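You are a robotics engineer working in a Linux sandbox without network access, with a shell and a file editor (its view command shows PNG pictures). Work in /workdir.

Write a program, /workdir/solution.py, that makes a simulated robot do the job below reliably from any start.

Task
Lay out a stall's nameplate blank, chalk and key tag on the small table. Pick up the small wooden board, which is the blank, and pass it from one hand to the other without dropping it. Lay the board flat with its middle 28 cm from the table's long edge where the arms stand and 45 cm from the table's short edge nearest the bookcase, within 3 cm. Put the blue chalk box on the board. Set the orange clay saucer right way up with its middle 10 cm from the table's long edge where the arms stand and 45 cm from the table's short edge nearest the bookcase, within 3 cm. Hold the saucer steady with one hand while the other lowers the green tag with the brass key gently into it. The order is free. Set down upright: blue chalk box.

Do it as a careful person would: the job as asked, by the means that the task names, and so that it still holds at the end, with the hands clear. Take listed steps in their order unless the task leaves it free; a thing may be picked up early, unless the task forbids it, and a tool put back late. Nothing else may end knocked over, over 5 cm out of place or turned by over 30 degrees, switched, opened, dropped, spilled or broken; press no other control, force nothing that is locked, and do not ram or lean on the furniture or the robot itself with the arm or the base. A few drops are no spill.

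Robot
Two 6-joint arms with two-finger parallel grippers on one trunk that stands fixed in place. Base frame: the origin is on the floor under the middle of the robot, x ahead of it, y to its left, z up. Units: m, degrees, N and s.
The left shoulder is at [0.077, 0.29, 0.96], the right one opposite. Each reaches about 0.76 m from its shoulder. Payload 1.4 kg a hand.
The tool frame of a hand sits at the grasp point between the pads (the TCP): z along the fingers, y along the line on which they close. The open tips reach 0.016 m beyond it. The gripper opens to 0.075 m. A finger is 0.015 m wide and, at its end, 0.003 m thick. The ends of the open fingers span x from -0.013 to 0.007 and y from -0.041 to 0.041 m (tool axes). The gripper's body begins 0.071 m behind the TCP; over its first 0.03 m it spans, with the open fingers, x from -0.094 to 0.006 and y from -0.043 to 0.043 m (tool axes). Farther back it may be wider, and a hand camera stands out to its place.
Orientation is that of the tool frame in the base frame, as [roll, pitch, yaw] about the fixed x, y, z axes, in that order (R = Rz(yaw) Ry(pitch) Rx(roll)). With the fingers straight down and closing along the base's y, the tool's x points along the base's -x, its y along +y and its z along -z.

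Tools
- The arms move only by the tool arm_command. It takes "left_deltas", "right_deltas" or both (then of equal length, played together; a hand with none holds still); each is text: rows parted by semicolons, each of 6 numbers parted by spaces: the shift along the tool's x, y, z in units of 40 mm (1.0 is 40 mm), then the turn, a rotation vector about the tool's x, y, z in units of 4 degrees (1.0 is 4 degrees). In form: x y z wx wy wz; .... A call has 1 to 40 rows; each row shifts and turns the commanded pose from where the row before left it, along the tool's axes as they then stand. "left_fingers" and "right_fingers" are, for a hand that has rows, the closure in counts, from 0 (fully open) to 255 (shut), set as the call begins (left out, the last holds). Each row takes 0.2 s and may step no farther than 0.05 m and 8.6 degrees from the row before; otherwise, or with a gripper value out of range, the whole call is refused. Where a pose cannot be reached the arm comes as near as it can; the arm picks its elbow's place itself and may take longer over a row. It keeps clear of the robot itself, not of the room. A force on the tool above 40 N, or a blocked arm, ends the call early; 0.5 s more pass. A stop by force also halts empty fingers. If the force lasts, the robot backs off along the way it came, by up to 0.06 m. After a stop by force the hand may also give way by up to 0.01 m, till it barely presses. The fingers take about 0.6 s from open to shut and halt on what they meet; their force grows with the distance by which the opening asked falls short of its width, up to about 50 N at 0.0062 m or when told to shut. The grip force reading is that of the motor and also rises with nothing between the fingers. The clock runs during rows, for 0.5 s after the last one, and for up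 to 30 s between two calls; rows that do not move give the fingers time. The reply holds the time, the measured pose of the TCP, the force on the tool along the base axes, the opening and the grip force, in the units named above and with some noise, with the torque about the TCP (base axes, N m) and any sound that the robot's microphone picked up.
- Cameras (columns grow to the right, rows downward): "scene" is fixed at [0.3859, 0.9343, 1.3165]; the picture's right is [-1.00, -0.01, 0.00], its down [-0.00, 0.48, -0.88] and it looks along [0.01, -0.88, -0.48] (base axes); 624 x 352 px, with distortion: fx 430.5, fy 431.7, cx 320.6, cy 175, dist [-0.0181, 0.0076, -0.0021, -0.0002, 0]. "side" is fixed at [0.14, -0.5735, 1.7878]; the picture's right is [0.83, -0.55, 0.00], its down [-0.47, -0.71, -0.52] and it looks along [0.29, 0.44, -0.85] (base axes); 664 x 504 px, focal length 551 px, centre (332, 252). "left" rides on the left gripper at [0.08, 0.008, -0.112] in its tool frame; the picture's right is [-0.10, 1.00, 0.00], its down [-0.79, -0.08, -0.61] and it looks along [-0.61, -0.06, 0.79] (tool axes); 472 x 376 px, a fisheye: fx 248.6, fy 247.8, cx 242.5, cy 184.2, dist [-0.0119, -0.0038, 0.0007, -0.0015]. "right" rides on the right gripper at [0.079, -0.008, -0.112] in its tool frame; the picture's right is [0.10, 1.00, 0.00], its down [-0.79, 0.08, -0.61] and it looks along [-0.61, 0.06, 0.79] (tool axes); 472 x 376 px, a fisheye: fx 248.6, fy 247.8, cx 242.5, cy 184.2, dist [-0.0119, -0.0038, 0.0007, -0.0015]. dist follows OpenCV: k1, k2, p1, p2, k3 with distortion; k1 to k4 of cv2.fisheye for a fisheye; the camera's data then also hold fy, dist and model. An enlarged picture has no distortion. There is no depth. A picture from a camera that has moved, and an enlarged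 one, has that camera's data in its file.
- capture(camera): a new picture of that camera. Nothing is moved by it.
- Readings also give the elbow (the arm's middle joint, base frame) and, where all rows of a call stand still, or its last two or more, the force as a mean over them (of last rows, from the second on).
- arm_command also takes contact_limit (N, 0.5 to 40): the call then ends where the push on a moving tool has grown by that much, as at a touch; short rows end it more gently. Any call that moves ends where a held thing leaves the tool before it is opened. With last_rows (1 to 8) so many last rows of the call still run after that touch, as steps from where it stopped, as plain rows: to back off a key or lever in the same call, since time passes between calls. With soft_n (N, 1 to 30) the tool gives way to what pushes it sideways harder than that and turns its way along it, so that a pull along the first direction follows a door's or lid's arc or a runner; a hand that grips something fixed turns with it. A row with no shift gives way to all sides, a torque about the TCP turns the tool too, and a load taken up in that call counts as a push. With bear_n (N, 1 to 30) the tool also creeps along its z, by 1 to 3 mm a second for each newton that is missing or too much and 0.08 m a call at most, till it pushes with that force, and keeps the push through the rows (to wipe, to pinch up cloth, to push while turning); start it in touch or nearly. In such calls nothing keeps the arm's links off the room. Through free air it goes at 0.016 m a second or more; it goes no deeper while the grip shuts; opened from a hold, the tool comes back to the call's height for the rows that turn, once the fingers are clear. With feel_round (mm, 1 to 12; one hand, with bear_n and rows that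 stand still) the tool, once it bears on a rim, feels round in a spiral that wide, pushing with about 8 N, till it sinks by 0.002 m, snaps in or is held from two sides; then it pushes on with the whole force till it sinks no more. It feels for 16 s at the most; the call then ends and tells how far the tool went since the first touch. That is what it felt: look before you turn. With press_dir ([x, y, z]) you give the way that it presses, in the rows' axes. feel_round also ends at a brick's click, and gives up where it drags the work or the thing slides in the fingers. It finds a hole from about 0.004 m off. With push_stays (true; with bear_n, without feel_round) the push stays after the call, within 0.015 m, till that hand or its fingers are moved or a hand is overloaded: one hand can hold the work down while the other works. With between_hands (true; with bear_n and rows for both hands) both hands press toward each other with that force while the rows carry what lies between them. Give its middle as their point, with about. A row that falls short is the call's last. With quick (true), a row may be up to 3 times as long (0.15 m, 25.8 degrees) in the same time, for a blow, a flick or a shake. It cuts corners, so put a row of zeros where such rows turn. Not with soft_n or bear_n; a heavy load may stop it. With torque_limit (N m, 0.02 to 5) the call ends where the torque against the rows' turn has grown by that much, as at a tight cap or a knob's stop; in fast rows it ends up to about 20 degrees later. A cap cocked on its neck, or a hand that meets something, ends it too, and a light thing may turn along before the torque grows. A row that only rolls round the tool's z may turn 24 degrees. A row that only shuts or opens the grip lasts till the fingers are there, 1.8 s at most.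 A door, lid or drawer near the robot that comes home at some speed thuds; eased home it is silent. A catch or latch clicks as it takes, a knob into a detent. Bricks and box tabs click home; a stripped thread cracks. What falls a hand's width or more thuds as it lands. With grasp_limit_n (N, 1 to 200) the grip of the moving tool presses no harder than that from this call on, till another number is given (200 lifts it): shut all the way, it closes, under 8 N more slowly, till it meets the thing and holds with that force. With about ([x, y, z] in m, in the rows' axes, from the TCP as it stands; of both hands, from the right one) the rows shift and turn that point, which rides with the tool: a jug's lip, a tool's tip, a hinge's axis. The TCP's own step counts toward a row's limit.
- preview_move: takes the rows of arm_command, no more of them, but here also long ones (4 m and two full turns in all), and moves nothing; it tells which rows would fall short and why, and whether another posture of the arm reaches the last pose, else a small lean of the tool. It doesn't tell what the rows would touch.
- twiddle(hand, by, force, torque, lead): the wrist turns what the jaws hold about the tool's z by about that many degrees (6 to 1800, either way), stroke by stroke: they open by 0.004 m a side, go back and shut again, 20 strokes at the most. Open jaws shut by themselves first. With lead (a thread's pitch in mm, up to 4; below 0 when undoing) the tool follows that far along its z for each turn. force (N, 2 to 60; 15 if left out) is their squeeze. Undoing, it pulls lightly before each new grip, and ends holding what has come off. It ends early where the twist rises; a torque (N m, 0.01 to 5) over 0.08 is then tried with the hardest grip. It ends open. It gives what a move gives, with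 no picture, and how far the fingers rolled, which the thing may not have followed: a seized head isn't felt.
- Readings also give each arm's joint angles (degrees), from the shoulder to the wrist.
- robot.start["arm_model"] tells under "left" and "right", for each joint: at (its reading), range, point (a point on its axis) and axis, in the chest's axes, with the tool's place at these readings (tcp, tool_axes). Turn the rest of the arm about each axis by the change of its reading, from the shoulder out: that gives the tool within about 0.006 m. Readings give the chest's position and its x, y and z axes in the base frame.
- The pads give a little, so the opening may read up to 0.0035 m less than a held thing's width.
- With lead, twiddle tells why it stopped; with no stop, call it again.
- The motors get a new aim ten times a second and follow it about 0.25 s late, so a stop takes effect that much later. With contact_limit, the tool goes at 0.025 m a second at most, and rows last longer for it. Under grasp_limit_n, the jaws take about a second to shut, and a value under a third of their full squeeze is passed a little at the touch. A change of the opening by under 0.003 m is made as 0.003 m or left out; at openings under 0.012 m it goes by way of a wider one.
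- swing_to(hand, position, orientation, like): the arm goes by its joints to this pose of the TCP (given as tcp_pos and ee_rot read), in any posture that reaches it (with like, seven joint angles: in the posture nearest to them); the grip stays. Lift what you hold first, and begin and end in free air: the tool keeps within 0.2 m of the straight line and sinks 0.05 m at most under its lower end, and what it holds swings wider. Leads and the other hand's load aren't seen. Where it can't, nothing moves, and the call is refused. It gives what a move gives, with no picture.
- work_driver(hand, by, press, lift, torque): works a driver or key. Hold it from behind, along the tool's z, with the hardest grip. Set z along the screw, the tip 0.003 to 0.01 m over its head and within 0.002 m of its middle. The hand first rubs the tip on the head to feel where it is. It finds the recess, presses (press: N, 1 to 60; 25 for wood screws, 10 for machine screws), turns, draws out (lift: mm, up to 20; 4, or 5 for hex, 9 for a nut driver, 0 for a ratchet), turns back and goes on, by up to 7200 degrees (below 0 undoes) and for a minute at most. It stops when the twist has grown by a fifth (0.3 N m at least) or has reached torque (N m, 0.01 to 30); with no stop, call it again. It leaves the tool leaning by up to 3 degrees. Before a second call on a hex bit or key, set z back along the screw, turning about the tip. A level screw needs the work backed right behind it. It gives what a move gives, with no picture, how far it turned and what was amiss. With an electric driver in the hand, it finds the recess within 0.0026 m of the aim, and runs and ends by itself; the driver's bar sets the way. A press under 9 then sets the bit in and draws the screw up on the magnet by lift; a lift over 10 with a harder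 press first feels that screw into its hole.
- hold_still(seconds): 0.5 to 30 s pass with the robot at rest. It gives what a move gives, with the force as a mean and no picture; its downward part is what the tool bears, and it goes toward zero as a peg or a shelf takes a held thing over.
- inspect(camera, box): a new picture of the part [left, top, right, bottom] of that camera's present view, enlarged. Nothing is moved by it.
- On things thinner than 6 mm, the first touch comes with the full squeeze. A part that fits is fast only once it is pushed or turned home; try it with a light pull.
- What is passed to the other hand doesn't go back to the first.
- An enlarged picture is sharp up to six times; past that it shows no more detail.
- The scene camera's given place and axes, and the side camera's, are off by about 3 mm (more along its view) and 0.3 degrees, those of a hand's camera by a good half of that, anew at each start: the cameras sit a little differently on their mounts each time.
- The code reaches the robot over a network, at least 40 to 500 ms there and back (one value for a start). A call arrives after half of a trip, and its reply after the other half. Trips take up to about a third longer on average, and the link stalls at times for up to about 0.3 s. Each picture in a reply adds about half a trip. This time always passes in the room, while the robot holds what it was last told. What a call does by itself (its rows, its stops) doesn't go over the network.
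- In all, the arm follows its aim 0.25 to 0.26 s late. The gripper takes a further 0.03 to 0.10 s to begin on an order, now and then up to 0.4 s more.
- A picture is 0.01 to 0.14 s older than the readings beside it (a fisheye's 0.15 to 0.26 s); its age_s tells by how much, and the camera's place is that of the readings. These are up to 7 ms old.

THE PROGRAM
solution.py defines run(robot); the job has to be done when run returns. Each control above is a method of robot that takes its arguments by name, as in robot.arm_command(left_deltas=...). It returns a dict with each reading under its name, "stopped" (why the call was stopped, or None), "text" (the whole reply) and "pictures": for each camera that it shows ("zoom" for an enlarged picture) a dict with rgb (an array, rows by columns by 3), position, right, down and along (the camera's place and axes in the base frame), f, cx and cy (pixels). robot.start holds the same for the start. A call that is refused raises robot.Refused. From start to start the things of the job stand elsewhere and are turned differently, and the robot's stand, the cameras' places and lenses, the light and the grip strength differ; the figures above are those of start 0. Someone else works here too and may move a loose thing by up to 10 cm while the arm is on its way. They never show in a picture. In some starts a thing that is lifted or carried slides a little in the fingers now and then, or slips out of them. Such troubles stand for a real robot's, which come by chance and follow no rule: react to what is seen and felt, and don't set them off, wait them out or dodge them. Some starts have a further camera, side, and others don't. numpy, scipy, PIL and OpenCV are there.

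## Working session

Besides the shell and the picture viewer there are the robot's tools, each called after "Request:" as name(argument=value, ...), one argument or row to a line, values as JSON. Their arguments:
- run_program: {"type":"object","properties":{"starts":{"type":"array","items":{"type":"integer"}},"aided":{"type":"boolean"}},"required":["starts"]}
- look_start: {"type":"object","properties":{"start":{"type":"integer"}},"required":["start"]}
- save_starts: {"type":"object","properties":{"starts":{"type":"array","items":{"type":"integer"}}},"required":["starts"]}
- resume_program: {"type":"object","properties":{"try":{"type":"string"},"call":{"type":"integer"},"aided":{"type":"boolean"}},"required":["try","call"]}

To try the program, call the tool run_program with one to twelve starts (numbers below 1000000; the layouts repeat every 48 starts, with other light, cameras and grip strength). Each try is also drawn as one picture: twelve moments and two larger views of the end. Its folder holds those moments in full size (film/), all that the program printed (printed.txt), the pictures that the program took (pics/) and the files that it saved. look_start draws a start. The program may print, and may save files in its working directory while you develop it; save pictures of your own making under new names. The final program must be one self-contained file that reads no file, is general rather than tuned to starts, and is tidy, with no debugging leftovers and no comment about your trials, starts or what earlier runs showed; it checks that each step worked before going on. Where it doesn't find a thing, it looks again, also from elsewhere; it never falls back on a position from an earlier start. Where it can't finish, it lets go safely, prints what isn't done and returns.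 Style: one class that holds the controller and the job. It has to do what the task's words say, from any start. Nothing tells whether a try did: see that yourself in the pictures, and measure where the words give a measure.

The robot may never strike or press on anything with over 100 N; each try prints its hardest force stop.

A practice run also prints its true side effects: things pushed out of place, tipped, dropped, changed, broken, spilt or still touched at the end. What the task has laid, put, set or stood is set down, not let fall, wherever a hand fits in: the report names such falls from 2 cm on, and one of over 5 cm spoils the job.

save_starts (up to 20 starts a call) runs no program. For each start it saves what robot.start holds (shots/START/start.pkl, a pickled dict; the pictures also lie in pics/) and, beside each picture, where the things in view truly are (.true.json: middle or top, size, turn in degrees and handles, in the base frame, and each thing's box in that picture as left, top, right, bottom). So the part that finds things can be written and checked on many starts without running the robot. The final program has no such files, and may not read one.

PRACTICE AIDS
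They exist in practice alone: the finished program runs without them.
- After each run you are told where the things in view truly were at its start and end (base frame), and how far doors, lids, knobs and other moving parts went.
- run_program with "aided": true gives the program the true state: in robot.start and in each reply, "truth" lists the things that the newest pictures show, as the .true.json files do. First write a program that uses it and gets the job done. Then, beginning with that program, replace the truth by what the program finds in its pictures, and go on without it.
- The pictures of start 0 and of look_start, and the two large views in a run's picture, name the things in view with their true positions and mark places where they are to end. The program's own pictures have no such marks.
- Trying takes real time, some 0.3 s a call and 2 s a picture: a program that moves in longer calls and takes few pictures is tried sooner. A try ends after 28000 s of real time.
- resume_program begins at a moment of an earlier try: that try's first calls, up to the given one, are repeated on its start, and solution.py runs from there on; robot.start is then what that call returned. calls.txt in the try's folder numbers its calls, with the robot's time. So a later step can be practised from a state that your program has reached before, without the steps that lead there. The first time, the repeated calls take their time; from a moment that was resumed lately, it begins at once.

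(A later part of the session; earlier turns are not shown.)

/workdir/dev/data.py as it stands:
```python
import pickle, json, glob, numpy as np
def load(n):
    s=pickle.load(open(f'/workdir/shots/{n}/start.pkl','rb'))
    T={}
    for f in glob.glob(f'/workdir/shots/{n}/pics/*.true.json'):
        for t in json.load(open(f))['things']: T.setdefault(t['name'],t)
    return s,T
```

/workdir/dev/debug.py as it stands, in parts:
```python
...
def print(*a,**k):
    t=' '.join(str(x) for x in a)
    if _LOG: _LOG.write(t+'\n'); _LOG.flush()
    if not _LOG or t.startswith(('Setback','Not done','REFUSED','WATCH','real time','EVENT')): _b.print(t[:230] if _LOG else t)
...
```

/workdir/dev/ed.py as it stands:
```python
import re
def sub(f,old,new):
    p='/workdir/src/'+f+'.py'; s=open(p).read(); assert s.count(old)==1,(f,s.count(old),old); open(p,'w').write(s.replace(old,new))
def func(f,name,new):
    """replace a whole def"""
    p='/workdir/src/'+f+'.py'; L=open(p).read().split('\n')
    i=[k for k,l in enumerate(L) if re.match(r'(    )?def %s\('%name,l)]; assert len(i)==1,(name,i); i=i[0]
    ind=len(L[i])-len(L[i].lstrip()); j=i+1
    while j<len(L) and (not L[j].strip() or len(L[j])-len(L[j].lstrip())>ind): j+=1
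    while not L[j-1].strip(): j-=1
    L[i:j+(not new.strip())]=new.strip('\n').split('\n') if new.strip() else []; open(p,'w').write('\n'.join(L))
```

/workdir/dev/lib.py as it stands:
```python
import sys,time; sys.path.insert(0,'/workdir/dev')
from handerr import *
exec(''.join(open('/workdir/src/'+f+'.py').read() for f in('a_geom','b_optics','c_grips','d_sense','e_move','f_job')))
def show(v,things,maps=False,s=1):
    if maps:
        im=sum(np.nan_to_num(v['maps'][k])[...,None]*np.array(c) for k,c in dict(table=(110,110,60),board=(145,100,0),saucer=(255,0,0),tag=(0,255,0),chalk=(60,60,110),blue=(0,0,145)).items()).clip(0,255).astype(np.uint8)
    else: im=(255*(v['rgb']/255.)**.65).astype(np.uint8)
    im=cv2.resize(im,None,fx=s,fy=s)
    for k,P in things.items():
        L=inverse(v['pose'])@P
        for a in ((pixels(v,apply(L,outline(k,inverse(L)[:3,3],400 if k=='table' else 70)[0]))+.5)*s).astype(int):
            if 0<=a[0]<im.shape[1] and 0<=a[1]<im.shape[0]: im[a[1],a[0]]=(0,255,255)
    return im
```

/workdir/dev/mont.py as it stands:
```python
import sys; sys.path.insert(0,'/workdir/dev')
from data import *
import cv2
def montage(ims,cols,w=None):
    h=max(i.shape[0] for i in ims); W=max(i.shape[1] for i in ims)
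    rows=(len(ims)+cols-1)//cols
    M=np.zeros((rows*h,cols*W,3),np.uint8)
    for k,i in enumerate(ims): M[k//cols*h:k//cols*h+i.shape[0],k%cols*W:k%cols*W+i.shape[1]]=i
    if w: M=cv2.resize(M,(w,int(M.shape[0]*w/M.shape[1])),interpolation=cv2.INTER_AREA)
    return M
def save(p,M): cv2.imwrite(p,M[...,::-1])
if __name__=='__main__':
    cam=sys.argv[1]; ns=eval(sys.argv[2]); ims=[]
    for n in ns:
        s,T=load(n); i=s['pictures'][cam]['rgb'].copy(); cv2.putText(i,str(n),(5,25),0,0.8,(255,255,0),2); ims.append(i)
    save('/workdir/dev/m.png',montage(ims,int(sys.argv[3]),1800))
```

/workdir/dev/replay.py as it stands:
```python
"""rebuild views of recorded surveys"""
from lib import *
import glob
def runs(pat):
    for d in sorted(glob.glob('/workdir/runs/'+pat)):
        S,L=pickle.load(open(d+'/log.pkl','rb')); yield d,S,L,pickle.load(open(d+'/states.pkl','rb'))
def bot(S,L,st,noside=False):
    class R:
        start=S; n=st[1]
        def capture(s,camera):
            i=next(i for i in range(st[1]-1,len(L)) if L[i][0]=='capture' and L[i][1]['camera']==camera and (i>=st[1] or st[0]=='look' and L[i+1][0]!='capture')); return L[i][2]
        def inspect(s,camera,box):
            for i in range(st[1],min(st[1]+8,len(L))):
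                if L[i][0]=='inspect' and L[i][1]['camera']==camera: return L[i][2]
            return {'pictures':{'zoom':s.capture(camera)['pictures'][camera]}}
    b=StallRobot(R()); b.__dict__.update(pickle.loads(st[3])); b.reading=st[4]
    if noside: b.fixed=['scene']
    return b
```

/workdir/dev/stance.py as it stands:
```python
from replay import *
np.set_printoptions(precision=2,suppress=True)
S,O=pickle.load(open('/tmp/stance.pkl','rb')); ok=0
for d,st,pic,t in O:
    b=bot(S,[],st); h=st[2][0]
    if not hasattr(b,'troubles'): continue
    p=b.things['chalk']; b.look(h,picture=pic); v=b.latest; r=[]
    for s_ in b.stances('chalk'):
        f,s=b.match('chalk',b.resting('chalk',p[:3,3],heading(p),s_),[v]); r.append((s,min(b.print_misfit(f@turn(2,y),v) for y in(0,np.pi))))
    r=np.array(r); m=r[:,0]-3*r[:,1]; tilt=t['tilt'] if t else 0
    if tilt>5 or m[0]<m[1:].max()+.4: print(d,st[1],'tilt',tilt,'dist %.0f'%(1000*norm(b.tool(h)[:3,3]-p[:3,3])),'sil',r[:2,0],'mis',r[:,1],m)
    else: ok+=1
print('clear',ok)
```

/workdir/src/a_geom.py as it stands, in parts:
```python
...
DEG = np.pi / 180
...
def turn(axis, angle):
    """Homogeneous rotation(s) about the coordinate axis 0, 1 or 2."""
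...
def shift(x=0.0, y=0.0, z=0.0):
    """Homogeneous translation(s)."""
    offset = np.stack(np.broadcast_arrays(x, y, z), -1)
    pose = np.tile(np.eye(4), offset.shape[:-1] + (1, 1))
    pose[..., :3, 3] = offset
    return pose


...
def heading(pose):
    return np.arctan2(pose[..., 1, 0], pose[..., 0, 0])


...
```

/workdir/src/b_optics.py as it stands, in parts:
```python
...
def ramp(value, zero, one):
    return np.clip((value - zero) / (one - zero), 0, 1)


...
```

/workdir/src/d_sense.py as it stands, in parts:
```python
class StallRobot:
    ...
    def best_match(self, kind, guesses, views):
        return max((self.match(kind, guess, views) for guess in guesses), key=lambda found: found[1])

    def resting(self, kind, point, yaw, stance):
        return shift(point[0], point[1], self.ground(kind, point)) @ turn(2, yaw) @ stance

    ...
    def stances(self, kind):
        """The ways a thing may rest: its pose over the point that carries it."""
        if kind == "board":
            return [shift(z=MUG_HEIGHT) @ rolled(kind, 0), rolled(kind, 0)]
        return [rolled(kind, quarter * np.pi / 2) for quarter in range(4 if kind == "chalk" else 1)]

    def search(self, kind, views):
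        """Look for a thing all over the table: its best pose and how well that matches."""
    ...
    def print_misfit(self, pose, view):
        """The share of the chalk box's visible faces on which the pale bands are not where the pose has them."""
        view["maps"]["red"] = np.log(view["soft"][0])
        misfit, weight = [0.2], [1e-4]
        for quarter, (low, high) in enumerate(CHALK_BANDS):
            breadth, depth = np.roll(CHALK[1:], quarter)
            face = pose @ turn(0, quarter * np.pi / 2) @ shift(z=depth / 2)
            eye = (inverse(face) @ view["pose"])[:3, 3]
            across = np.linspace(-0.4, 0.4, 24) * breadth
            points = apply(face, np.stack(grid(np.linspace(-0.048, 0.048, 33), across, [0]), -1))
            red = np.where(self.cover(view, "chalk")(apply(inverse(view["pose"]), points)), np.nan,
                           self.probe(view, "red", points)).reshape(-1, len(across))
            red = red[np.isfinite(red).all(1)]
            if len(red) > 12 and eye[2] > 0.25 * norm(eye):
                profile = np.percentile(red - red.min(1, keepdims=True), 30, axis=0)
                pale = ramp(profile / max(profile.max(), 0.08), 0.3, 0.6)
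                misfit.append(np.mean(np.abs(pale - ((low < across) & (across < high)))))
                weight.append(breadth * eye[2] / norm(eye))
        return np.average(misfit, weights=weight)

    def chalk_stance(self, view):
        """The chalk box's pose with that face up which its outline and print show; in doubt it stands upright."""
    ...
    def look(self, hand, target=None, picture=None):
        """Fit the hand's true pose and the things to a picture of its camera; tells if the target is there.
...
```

Request:
run_program(
  starts=[1100,1101,1102,1105,1106,1109],
  aided=true,
)

```text
start 1100: the program ran to its end; ended at 321 s after 233 calls; force stops 0; side effects: blue box tipped; picture: runs/016_start1100/film.png
truly, at the start (base frame, m): small wooden board middle [0.6, -0.16, 0.84], turned -180.0 degrees; side table top top [0.62, 0.0, 0.74], turned 90.0 degrees; blue chalk box middle [0.472, -0.182, 0.758], turned -116.0 degrees; clay saucer middle [0.656, 0.264, 0.754], turned 78.0 degrees; green key fob middle [0.436, 0.134, 0.748], turned -8.0 degrees; brass key middle [0.381, 0.128, 0.742], turned to 1.1 degrees (shut -125.0, open 45.0); key ring middle [0.398, 0.14, 0.743], turned to 1.9 degrees (shut -100.0, open 100.0)
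truly, at the end (base frame, m): small wooden board middle [0.631, 0.023, 0.745], turned 111.0 degrees; side table top top [0.62, 0.0, 0.74], turned 90.0 degrees; blue chalk box middle [0.631, 0.028, 0.769], turned -54.0 degrees; clay saucer middle [0.411, -0.002, 0.754], turned 8.0 degrees; green key fob middle [0.426, -0.003, 0.753], turned 49.0 degrees
truly, parts that move: brass key turns from -125 (shut) to 45 (open) degrees: 1.1 at the start, -125 to 1.8 on the way, -125 at the end; key ring turns from -100 (shut) to 100 (open) degrees: 1.9 at the start, -100 to 2 on the way, 2 at the end
EVENT injected drop of board mode 1 row 7 10
Setback: the board slipped out of the right hand
Setback: found no way to move the board
Setback: found no way to move the board
Setback: found no way to move the board
Setback: found no way to move the board
Setback: found no way to move the board
Setback: found no way to move the board
EVENT injected drop of chalk mode 1 row 14 31
Setback: the chalk slipped out of the right hand
EVENT stance roll -0 [438 -99 758] yaw -40 tilt 0  TRUE [0.442, -0.097, 0.758] yaw -40.0 tilt 180
Not done: the board does not lie in its place
real time 638 cpu 41

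start 1101: the program ran to its end; ended at 293 s after 202 calls; force stops 0; side effects: none; picture: runs/016_start1101/film.png
truly, at the start (base frame, m): small wooden board middle [0.562, -0.16, 0.84], turned -180.0 degrees; side table top top [0.57, 0.0, 0.74], turned 90.0 degrees; blue chalk box middle [0.351, -0.156, 0.758], turned -126.0 degrees; clay saucer middle [0.5, 0.26, 0.754], turned -90.0 degrees; green key fob middle [0.35, 0.142, 0.748], turned 78.0 degrees; key ring middle [0.342, 0.104, 0.743], turned to 1.9 degrees (shut -100.0, open 100.0); brass key middle [0.352, 0.087, 0.742], turned to 1.1 degrees (shut -125.0, open 45.0)
truly, at the end (base frame, m): small wooden board middle [0.607, 0.073, 0.801], turned 120.0 degrees; side table top top [0.57, 0.0, 0.74], turned 90.0 degrees; blue chalk box middle [0.351, -0.156, 0.758], turned -126.0 degrees; clay saucer middle [0.361, 0.0, 0.754], turned -140.0 degrees; green key fob middle [0.375, 0.007, 0.753], turned 76.0 degrees; mug middle [0.562, -0.178, 0.787], turned -90.0 degrees
truly, parts that move: key ring turns from -100 (shut) to 100 (open) degrees: 1.9 at the start, -100 to 2 on the way, 2 at the end; brass key turns from -125 (shut) to 45 (open) degrees: 1.1 at the start, -125 to 1.7 on the way, -125 at the end
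EVENT injected drop of board mode 1 row 17 35
Setback: the board slipped out of the right hand
Not done: the board does not lie in its place
Not done: the chalk box does not stand on the board
real time 562 cpu 58

start 1102: the program ran to its end; ended at 302 s after 217 calls; force stops 0; side effects: board was dropped, not set down; picture: runs/016_start1102/film.png
truly, at the start (base frame, m): small wooden board middle [0.516, -0.11, 0.84], turned -180.0 degrees; side table top top [0.62, 0.05, 0.74], turned 90.0 degrees; blue chalk box middle [0.385, -0.052, 0.758], turned 36.0 degrees; clay saucer middle [0.525, 0.281, 0.754], turned -97.0 degrees; green key fob middle [0.398, 0.242, 0.748], turned 69.0 degrees; key ring middle [0.385, 0.206, 0.743], turned to 1.9 degrees (shut -100.0, open 100.0); brass key middle [0.392, 0.187, 0.742], turned to 1.1 degrees (shut -125.0, open 45.0); mug middle [0.516, -0.128, 0.787], turned -90.0 degrees
truly, at the end (base frame, m): small wooden board middle [0.683, 0.07, 0.745], turned 80.0 degrees; side table top top [0.62, 0.05, 0.74], turned 90.0 degrees; blue chalk box middle [0.686, 0.069, 0.769], turned -10.0 degrees; clay saucer middle [0.411, 0.055, 0.754], turned -102.0 degrees; green key fob middle [0.426, 0.057, 0.753], turned 58.0 degrees; mug middle [0.516, -0.128, 0.787], turned -90.0 degrees
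truly, parts that move: key ring turns from -100 (shut) to 100 (open) degrees: 1.9 at the start, -100 to 2 on the way, 2 at the end; brass key turns from -125 (shut) to 45 (open) degrees: 1.1 at the start, -125 to 1.6 on the way, -125 at the end
EVENT injected drop of board mode 1 row 27 36
Setback: the board slipped out of the right hand
Setback: found no way to move the board
Setback: found no way to move the board
Setback: found no way to move the board
Setback: found no way to move the board
Setback: found no way to move the board
Setback: found no way to move the board
Setback: found no way to move the board
EVENT injected drop of chalk mode 1 row 16 36
Setback: the chalk slipped out of the left hand
EVENT stance roll 0 [481  -9 758] yaw -172 tilt 0  TRUE [0.482, -0.007, 0.758] yaw 8.0 tilt 0
Not done: the board does not lie in its place
real time 608 cpu 36

start 1105: the program ran to its end; ended at 439 s after 270 calls; force stops 0; side effects: none; picture: runs/016_start1105/film.png
truly, at the start (base frame, m): small wooden board middle [0.586, -0.21, 0.84], turned -180.0 degrees; side table top top [0.57, -0.05, 0.74], turned 90.0 degrees; blue chalk box middle [0.397, -0.332, 0.758], turned -92.0 degrees; clay saucer middle [0.69, 0.144, 0.754], turned -79.0 degrees; green key fob middle [0.468, 0.13, 0.748], turned 162.0 degrees; key ring middle [0.504, 0.118, 0.743], turned to 1.9 degrees (shut -100.0, open 100.0); brass key middle [0.523, 0.127, 0.742], turned to 1.1 degrees (shut -125.0, open 45.0)
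truly, at the end (base frame, m): small wooden board middle [0.597, 0.005, 0.745], turned 128.0 degrees; side table top top [0.57, -0.05, 0.74], turned 90.0 degrees; blue chalk box middle [0.594, 0.009, 0.769], turned 172.0 degrees; clay saucer middle [0.364, -0.053, 0.754], turned -129.0 degrees; green key fob middle [0.374, -0.041, 0.753], turned 93.0 degrees; brass key middle [0.356, -0.083, 0.747], turned to -124.2 degrees (shut -125.0, open 45.0); key ring middle [0.376, -0.079, 0.748], turned to 2.0 degrees (shut -100.0, open 100.0); mug middle [0.586, -0.228, 0.787], turned -90.0 degrees
truly, parts that move: key ring turns from -100 (shut) to 100 (open) degrees: 1.9 at the start, -100 to 2 on the way, 2 at the end; brass key turns from -125 (shut) to 45 (open) degrees: 1.1 at the start, -124.2 to 1.1 on the way, -124.2 at the end
EVENT injected drop of board mode 1 row 7 13
Setback: the board slipped out of the right hand
Setback: found no way to move the board
Setback: found no way to move the board
Setback: found no way to move the board
Setback: found no way to move the board
Setback: found no way to move the board
Setback: the chalk is not where it was
EVENT injected drop of chalk mode 1 row 16 32
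Setback: the chalk slipped out of the right hand
EVENT stance roll -0 [ 504 -270  758] yaw 71 tilt 0  TRUE [0.503, -0.265, 0.758] yaw -109.0 tilt 0
Not done: the board does not lie in its place
real time 768 cpu 49

start 1106: the program ran to its end; ended at 445 s after 286 calls; force stops 0; side effects: board was dropped, not set down; picture: runs/016_start1106/film.png
truly, at the start (base frame, m): small wooden board middle [0.574, -0.11, 0.84], turned -180.0 degrees; side table top top [0.57, 0.05, 0.74], turned 90.0 degrees; blue chalk box middle [0.349, 0.019, 0.758], turned -142.0 degrees; clay saucer middle [0.705, 0.28, 0.754], turned 79.0 degrees; green key fob middle [0.415, 0.313, 0.748], turned -98.0 degrees; key ring middle [0.42, 0.351, 0.743], turned to 1.9 degrees (shut -100.0, open 100.0); brass key middle [0.408, 0.368, 0.742], turned to 1.1 degrees (shut -125.0, open 45.0)
truly, at the end (base frame, m): small wooden board middle [0.467, 0.129, 0.745], turned 131.0 degrees; side table top top [0.57, 0.05, 0.74], turned 90.0 degrees; blue chalk box middle [0.468, 0.136, 0.769], turned -107.0 degrees; clay saucer middle [0.364, 0.043, 0.754], turned 14.0 degrees; green key fob middle [0.378, 0.053, 0.753], turned 76.0 degrees
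truly, parts that move: key ring turns from -100 (shut) to 100 (open) degrees: 1.9 at the start, -100 to 2.7 on the way, 2 at the end; brass key turns from -125 (shut) to 45 (open) degrees: 1.1 at the start, -123.2 to 1.6 on the way, -123.2 at the end
EVENT injected drop of board mode 1 row 7 16
EVENT #58 {'heard': 'thud'}
Setback: the board slipped out of the right hand
Setback: found no way to move the board
Setback: found no way to move the board
Setback: found no way to move the board
Setback: found no way to move the board
Setback: found no way to move the board
Setback: found no way to move the board
EVENT injected drop of chalk mode 1 row 14 22
Setback: the chalk slipped out of the left hand
EVENT stance roll -0 [401  75 758] yaw 119 tilt 0  TRUE [0.405, 0.078, 0.764] yaw -62.0 tilt 16
Setback: the chalk is not where it was
Setback: the chalk is not where it was
Setback: the chalk is not where it was
EVENT stance roll -0 [402  73 758] yaw 119 tilt 0  TRUE [0.405, 0.078, 0.764] yaw -62.0 tilt 16
EVENT stance roll 0 [469 133 769] yaw 73 tilt 0  TRUE [0.468, 0.136, 0.769] yaw -107.0 tilt 0
Not done: the board does not lie in its place
real time 873 cpu 81

start 1109: the program ran to its end; ended at 611 s after 345 calls; force stops 0; side effects: none; picture: runs/016_start1109/film.png
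truly, at the start (base frame, m): small wooden board middle [0.619, -0.16, 0.84], turned -180.0 degrees; side table top top [0.62, 0.0, 0.74], turned 90.0 degrees; blue chalk box middle [0.396, -0.266, 0.758], turned 166.0 degrees; clay saucer middle [0.613, 0.163, 0.754], turned 93.0 degrees; green key fob middle [0.495, 0.155, 0.748], turned -155.0 degrees; key ring middle [0.529, 0.171, 0.743], turned to 1.9 degrees (shut -100.0, open 100.0); brass key middle [0.537, 0.19, 0.742], turned to 1.1 degrees (shut -125.0, open 45.0); mug middle [0.619, -0.178, 0.787], turned -90.0 degrees
truly, at the end (base frame, m): small wooden board middle [0.665, 0.081, 0.745], turned 41.0 degrees; side table top top [0.62, 0.0, 0.74], turned 90.0 degrees; blue chalk box middle [0.665, 0.081, 0.769], turned -169.0 degrees; clay saucer middle [0.417, -0.002, 0.754], turned -9.0 degrees; green key fob middle [0.431, 0.005, 0.753], turned 79.0 degrees
truly, parts that move: key ring turns from -100 (shut) to 100 (open) degrees: 1.9 at the start, -100 to 2 on the way, 2 at the end; brass key turns from -125 (shut) to 45 (open) degrees: 1.1 at the start, -125 to 1.3 on the way, -125 at the end
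EVENT injected drop of board mode 1 row 18 38
Setback: the board slipped out of the right hand
Setback: the chalk is not where it was
EVENT #190 {'right hand out of reach, approached as far as the arm can': "row 4 (row 4: the arm would meet the robot's body; short by 0.004 m and 0.0 degrees)"}
Setback: the right arm was stopped: too near the robot itself
EVENT stance roll -0 [ 395 -265  758] yaw -14 tilt 0  TRUE [0.396, -0.266, 0.758] yaw 166.0 tilt 0
Setback: the chalk is not where it was
EVENT stance roll -0 [ 394 -264  758] yaw -15 tilt 0  TRUE [0.396, -0.266, 0.758] yaw 166.0 tilt 0
EVENT injected drop of chalk mode 1 row 13 29
EVENT #241 {'heard': 'thud'}
Setback: the chalk slipped out of the right hand
EVENT stance roll 0 [ 513 -152  758] yaw -16 tilt 0  TRUE [0.513, -0.153, 0.758] yaw 164.0 tilt 0
Not done: the board does not lie in its place
real time 1144 cpu 57
```

```bash
cd /workdir; for s in 1106 1109; do echo == $s; sed -n '/board slipped/,/place_chalk/p' runs/016_start$s/log.txt | grep -v "None False" | sed 's/table \[[^;]*;//; s/; mug.*//' | cut -c1-200 | head -32; done; cd dev; python3 - <<'E'
import cv2,re
from mont import *
R='/workdir/runs/016_start'; ims=[]
for s in('1100','1102','1106','1109'):
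    L=open(R+s+'/log.txt').read(); m=re.search(r'#(\d+) look (\w+) None[^\n]*\nEVENT stance',L); ims.append(cv2.imread(R+s+'/ov_%03d_%s.jpg'%(int(m.group(1)),m.group(2)))[...,::-1])
save('m.png',montage(ims,2,None))
E
```

```text
== 1106
Setback: the board slipped out of the right hand
[#59 78s] recover
[#60 80s] let_go right
   #68 survey 7s  mug [ 573 -107  788] yaw 1 tilt 0 e21; saucer [706 278 754] yaw -0 tilt 0 e2; chalk [351  18 758] yaw 39 tilt 0 e2; tag [414 313 747] yaw 96 tilt 0 e2; board [513 164 745] yaw 130 ti
[#68 91s] push_board
   plan -0.57 left skip ((),) (0.0s)
   #73 look left board True err [ 0.3 -1.   3.1  1.4 -0.4 -1.3] w 59.7 [510 165 745] yaw 130 tilt 0 TRUE [0.51, 0.166, 0.745] yaw 130.0 tilt 180 
   #78 settle left over [ 0.5 -1.6  2.7 -0.4  0.2  0. ] [-2.8, 2.4, 2.4]
   #84 survey 6s  mug [ 573 -107  788] yaw 1 tilt 0 e21; saucer [706 278 754] yaw -0 tilt 0 e2; chalk [351  19 758] yaw 39 tilt 0 e2; tag [414 313 747] yaw 96 tilt 0 e2; board [470 126 745] yaw 131 ti
[#84 114s] push_board
   plan inf  skip ((),) (0.0s)
   plan inf  skip ({'chalk', 'tag', 'saucer'},) (0.0s)
Setback: found no way to move the board
[#84 114s] recover
   #89 survey 5s  mug [ 573 -107  788] yaw 1 tilt 0 e21; saucer [706 279 754] yaw -0 tilt 0 e2; chalk [351  18 758] yaw 38 tilt 0 e2; tag [414 313 747] yaw 96 tilt 0 e2; board [471 126 745] yaw 131 ti
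[#89 117s] push_board
   plan inf  skip ((),) (0.0s)
   plan inf  skip ({'chalk', 'tag', 'saucer'},) (0.0s)
Setback: found no way to move the board
[#89 117s] recover
   #94 survey 5s  mug [ 573 -107  788] yaw 1 tilt 0 e21; saucer [706 279 754] yaw -0 tilt 0 e2; chalk [351  18 758] yaw 38 tilt 0 e2; tag [414 313 747] yaw 96 tilt 0 e2; board [470 126 745] yaw 131 ti
[#94 120s] push_board
   plan inf  skip ((),) (0.0s)
   plan inf  skip ({'chalk', 'tag', 'saucer'},) (0.0s)
Setback: found no way to move the board
[#94 120s] recover
   #99 survey 5s  mug [ 573 -107  788] yaw 1 tilt 0 e21; saucer [706 280 754] yaw -0 tilt 0 e2; chalk [351  19 758] yaw 38 tilt 0 e2; tag [414 313 747] yaw 96 tilt 0 e2; board [471 126 745] yaw 131 ti
[#99 123s] push_board
   plan inf  skip ((),) (0.0s)
   plan inf  skip ({'chalk', 'tag', 'saucer'},) (0.0s)
Setback: found no way to move the board
[#99 123s] recover
== 1109
Setback: the board slipped out of the right hand
[#58 102s] recover
[#59 104s] let_go right
   #67 survey 12s  mug [ 618 -157  788] yaw 0 tilt 0 e21; saucer [611 167 754] yaw 0 tilt 0 e4; chalk [ 394 -263  758] yaw -14 tilt 0 e4; tag [490 157 747] yaw 26 tilt 0 e5; board [677 127 745] yaw 36
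[#67 114s] push_board
   plan inf  skip ((),) (0.0s)
   plan 0.33 left skip ({'saucer', 'tag', 'chalk'},) (0.0s)
   plan inf  skip ({'chalk', 'tag'},) (0.0s)
   plan 0.33 left skip ({'saucer', 'chalk'},) (0.0s)
   plan 0.33 left skip ({'saucer', 'tag'},) (0.0s)
[#67 114s] put_aside saucer
[#67 114s] close_on left saucer
   #70 look left saucer True err [ 2.7  6.3 -2.1  1.7 -0.8  0.5] w 28.1 [613 168 754] yaw 105 tilt 0 TRUE [0.612, 0.163, 0.754] yaw 93.0 tilt 0 
   #72 look left saucer True err [ 2.6  7.2 -2.6  1.7 -0.9  0.6] w 28.1 [613 169 754] yaw 105 tilt 0 TRUE [0.612, 0.163, 0.754] yaw 93.0 tilt 0 
   #74 look left saucer True err [ 2.7  8.3 -2.6  1.7 -1.   0.7] w 28.1 [613 171 754] yaw 105 tilt 0 TRUE [0.612, 0.163, 0.754] yaw 93.0 tilt 0 
   #75 shut left 0.0051 32.8 [-6.5, -0.7, 1.7] [ -1.  68.  51.  44. -22. -21.]
   #77 look left saucer True err [ 1.9  8.1 -3.7  1.7 -0.8  0.6] w 5.2 [605 172 779] yaw 107 tilt 4 TRUE [0.604, 0.164, 0.774] yaw 91.0 tilt 2 inhand [ 0.4  0.7 -1.6  2.   4.1  1.4]
[#77 135s] set_down left
   #79 look left saucer True err [ 0.4  7.1 -2.3  1.9 -0.4 -0.4] w 5.1 [387 321 783] yaw 88 tilt 5 TRUE [0.389, 0.315, 0.782] yaw 74.0 tilt 5 inhand [ 2.1  1.1 -0.   0.6 -1.1  0.6]
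[#83 148s] let_go left
   #90 survey 8s  mug [ 618 -157  788] yaw 0 tilt 0 e21; saucer [391 320 754] yaw 90 tilt 0 e5; chalk [ 394 -262  758] yaw -14 tilt 0 e4; tag [490 157 747] yaw 26 tilt 0 e5; board [650 100 745] yaw 40
[#90 155s] push_board
   plan 0.54 left skip ((),) (0.0s)
   #95 look left board True err [ 2.2  2.4  1.9  1.1 -1.3  0.5] w 60.1 [649 100 745] yaw 40 tilt 0 TRUE [0.65, 0.098, 0.745] yaw 40.0 tilt 0 
   #102 settle left over [ 3.2 -0.7  3.5 -0.2 -0.6  0.2] [-1.2, 1.4, 5.1]
   #108 survey 8s  mug [ 618 -157  788] yaw 0 tilt 0 e21; saucer [392 319 754] yaw 90 tilt 0 e5; chalk [ 394 -263  758] yaw -14 tilt 0 e4; tag [490 157 747] yaw 26 tilt 0 e5; board [665  83 745] yaw 4
[#108 183s] push_board
   plan -0.06 left skip ((),) (0.0s)
   #113 look left board True err [ 2.2  1.7  1.9  1.  -1.4  0.6] w 60.1 [664  84 745] yaw 41 tilt 0 TRUE [0.665, 0.082, 0.745] yaw 41.0 tilt 0 
   #122 survey 7s  mug [ 618 -157  788] yaw 0 tilt 0 e21; saucer [392 320 754] yaw 90 tilt 0 e5; chalk [ 394 -263  758] yaw -14 tilt 0 e4; tag [490 157 747] yaw 26 tilt 0 e5; board [665  83 745] yaw 4
[#122 204s] push_board
   plan -0.06 left skip ((),) (0.0s)
```

View /workdir/dev/m.png

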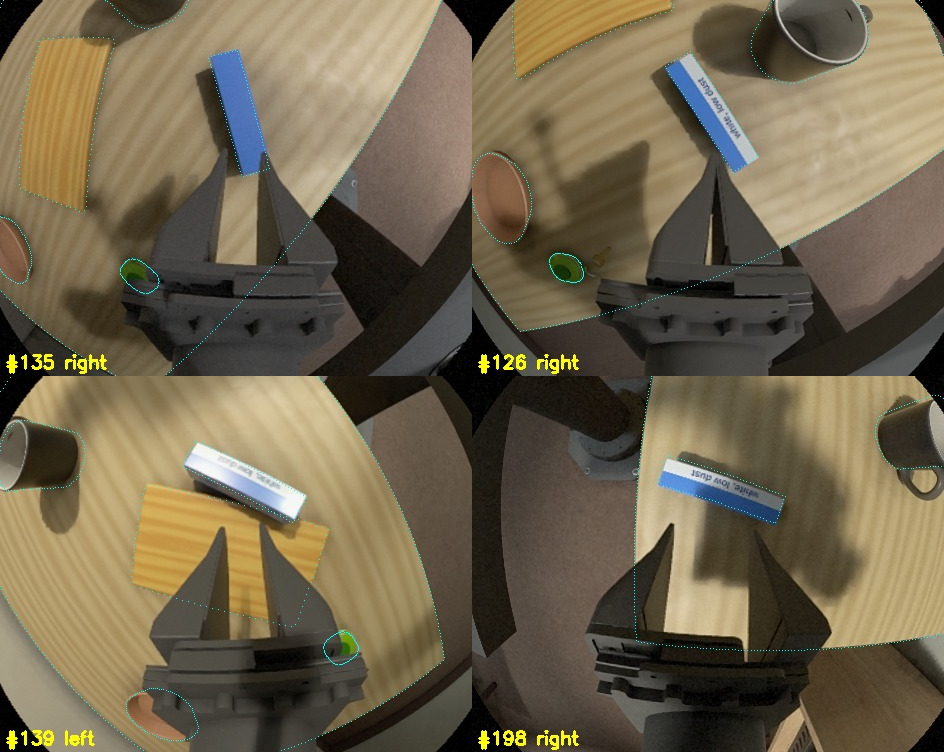

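```bash
cd /workdir/dev; export OMP_NUM_THREADS=1 OPENBLAS_NUM_THREADS=1
cat > stance2.py <<'E'
from replay import *
import re
np.set_printoptions(precision=2,suppress=True,linewidth=200)
for d,S,L,ST in runs(sys.argv[1]):
    for m in re.finditer(r'#(\d+) look (\w+) None[^\n]*\nEVENT stance[^\n]*(tilt \d+)',open(d+'/log.txt').read()):
        n=int(m.group(1))-1; st=[s for s in ST if s[1]==n][-1]; b=bot(S,L,st); h=m.group(2)
        p=b.things['chalk']; b.look(h,picture=L[n][2]['pictures'][h]); v=b.latest; r=[]
        for s_ in b.stances('chalk'):
            g=b.resting('chalk',p[:3,3],heading(p),s_)
            f,s=b.best_match('chalk',[g@shift(a) for a in(0,-.012,.012)],[v]); r.append((s,min(b.print_misfit(f@turn(2,y),v) for y in(0,np.pi))))
        r=np.array(r); o=b.chalk_stance(v); print(d[-9:],n,m.group(3),'sil',r[:,0],'mis',r[:,1],'-> %.0f'%(np.arctan2(o[2,1],o[2,2])/DEG))
E
python3 stance2.py '016*'
```

```text
start1100 134 tilt 180 sil [1.   0.43 1.   0.42] mis [0.11 0.33 0.4  0.12] -> -0
start1102 125 tilt 0 sil [1.   0.44 1.   0.44] mis [0.03 0.41 0.47 0.66] -> 0
start1105 171 tilt 0 sil [1.   0.53 1.   0.54] mis [0.02 0.29 0.48 0.54] -> -0
start1106 138 tilt 16 sil [0.79 0.79 0.79 0.79] mis [0.18 0.65 0.32 0.9 ] -> -0
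start1106 185 tilt 16 sil [0.91 0.85 0.92 0.85] mis [0.1  0.66 0.36 0.91] -> -0
start1106 215 tilt 0 sil [1.   0.41 1.   0.52] mis [0.02 0.32 0.48 0.42] -> 0
start1109 197 tilt 0 sil [1.   0.44 1.   0.43] mis [0.04 0.24 0.46 0.47] -> -0
start1109 220 tilt 0 sil [1.   0.45 1.   0.45] mis [0.04 0.23 0.46 0.47] -> -0
start1109 252 tilt 0 sil [1.   0.39 1.   0.39] mis [0.03 0.33 0.47 0.58] -> 0
```

```bash
cd /workdir/dev; export OMP_NUM_THREADS=1 OPENBLAS_NUM_THREADS=1
python3 - <<'E'
from ed import *
sub('d_sense','''                profile = np.percentile(red - red.min(1, keepdims=True), 30, axis=0)
                pale = ramp(profile / max(profile.max(), 0.08), 0.3, 0.6)
''','''                profile = np.percentile(red - red.min(1, keepdims=True), 35, axis=0)
                pale = ramp((profile - profile.min()) / max(np.ptp(profile), 0.2), 0.3, 0.6)
''')
E
python3 stance2.py '016*'; python3 stance.py | grep -v "mis \[0.2 0.2 0.2 0.2\]" | grep -v "sil \[0. 0.\]" | cut -c1-130
```

```text
start1100 134 tilt 180 sil [1.   0.43 1.   0.42] mis [0.49 0.34 0.01 0.13] -> 180
start1102 125 tilt 0 sil [1.   0.44 1.   0.44] mis [0.03 0.42 0.47 0.67] -> 0
start1105 171 tilt 0 sil [1.   0.53 1.   0.54] mis [0.03 0.29 0.48 0.55] -> -0
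start1106 138 tilt 16 sil [0.79 0.79 0.79 0.79] mis [0.46 0.65 0.04 0.9 ] -> 180
start1106 185 tilt 16 sil [0.91 0.85 0.92 0.85] mis [0.42 0.66 0.06 0.91] -> 180
start1106 215 tilt 0 sil [1.   0.41 1.   0.52] mis [0.02 0.34 0.48 0.42] -> 0
start1109 197 tilt 0 sil [1.   0.44 1.   0.43] mis [0.04 0.32 0.46 0.57] -> -0
start1109 220 tilt 0 sil [1.   0.45 1.   0.45] mis [0.04 0.28 0.46 0.53] -> -0
start1109 252 tilt 0 sil [1.   0.39 1.   0.39] mis [0.03 0.34 0.47 0.59] -> 0
s/010_start17 78 tilt 0 dist 16 sil [1.   0.53] mis [0.15 0.07 0.35 0.26] [ 0.54  0.33 -0.04 -0.24]
s/010_start20 87 tilt 0 dist 15 sil [0.72 0.71] mis [0.37 0.09 0.13 0.32] [-0.37  0.45  0.33 -0.24]
s/011_start26 79 tilt 0 dist 14 sil [0.32 0.21] mis [0.14 0.16 0.38 0.32] [-0.09 -0.27 -0.81 -0.78]
/012_start519 76 tilt 0 dist 14 sil [0.97 0.54] mis [0.4  0.19 0.1  0.27] [-0.21 -0.04  0.67 -0.29]
/013_start617 86 tilt 0 dist 17 sil [1.   0.58] mis [0.2  0.6  0.2  0.35] [ 0.4  -1.22  0.4  -0.47]
/013_start619 110 tilt 0 dist 77 sil [0.93 0.6 ] mis [0.19 0.45 0.31 0.43] [ 0.36 -0.74  0.   -0.66]
/013_start622 88 tilt 0 dist 17 sil [0.97 0.54] mis [0.2  0.48 0.2  0.33] [ 0.37 -0.9   0.37 -0.45]
014_start1001 72 tilt 0 dist 54 sil [1.  0.5] mis [0.22 0.52 0.28 0.35] [ 0.35 -1.06  0.15 -0.54]
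014_start1001 74 tilt 0 dist 17 sil [0.99 0.55] mis [0.2  0.65 0.2  0.76] [ 0.39 -1.4   0.36 -1.75]
015_start1101 94 tilt 90 dist 77 sil [0.45 0.71] mis [0.46 0.26 0.04 0.08] [-0.93 -0.06  0.35  0.49]
015_start1101 106 tilt 90 dist 79 sil [0.44 0.76] mis [0.2  0.48 0.2  0.29] [-0.16 -0.67 -0.15 -0.08]
015_start1102 95 tilt 90 dist 79 sil [0.57 0.85] mis [0.19 0.41 0.31 0.18] [ 0.01 -0.37 -0.36  0.31]
015_start1102 107 tilt 90 dist 88 sil [0.55 0.92] mis [0.25 0.48 0.26 0.25] [-0.18 -0.51 -0.2   0.18]
015_start1102 119 tilt 90 dist 79 sil [0.3 0.5] mis [0.23 0.55 0.24 0.31] [-0.39 -1.16 -0.38 -0.38]
015_start1102 121 tilt 90 dist 55 sil [0.07 0.43] mis [0.28 0.2  0.21 0.2 ] [-0.77 -0.17 -0.55 -0.16]
015_start1102 133 tilt 90 dist 84 sil [0.56 0.95] mis [0.27 0.5  0.23 0.31] [-0.25 -0.55 -0.12  0.02]
015_start1102 135 tilt 90 dist 60 sil [0.45 0.94] mis [0.39 0.37 0.43 0.19] [-0.71 -0.17 -0.82  0.34]
015_start1102 137 tilt 90 dist 30 sil [0.54 0.89] mis [0.17 0.56 0.32 0.26] [ 0.02 -0.8  -0.39  0.08]
015_start1104 76 tilt 0 dist 19 sil [0.21 0.05] mis [0.2  0.2  0.2  0.34] [-0.39 -0.55 -0.37 -0.97]
clear 197
```

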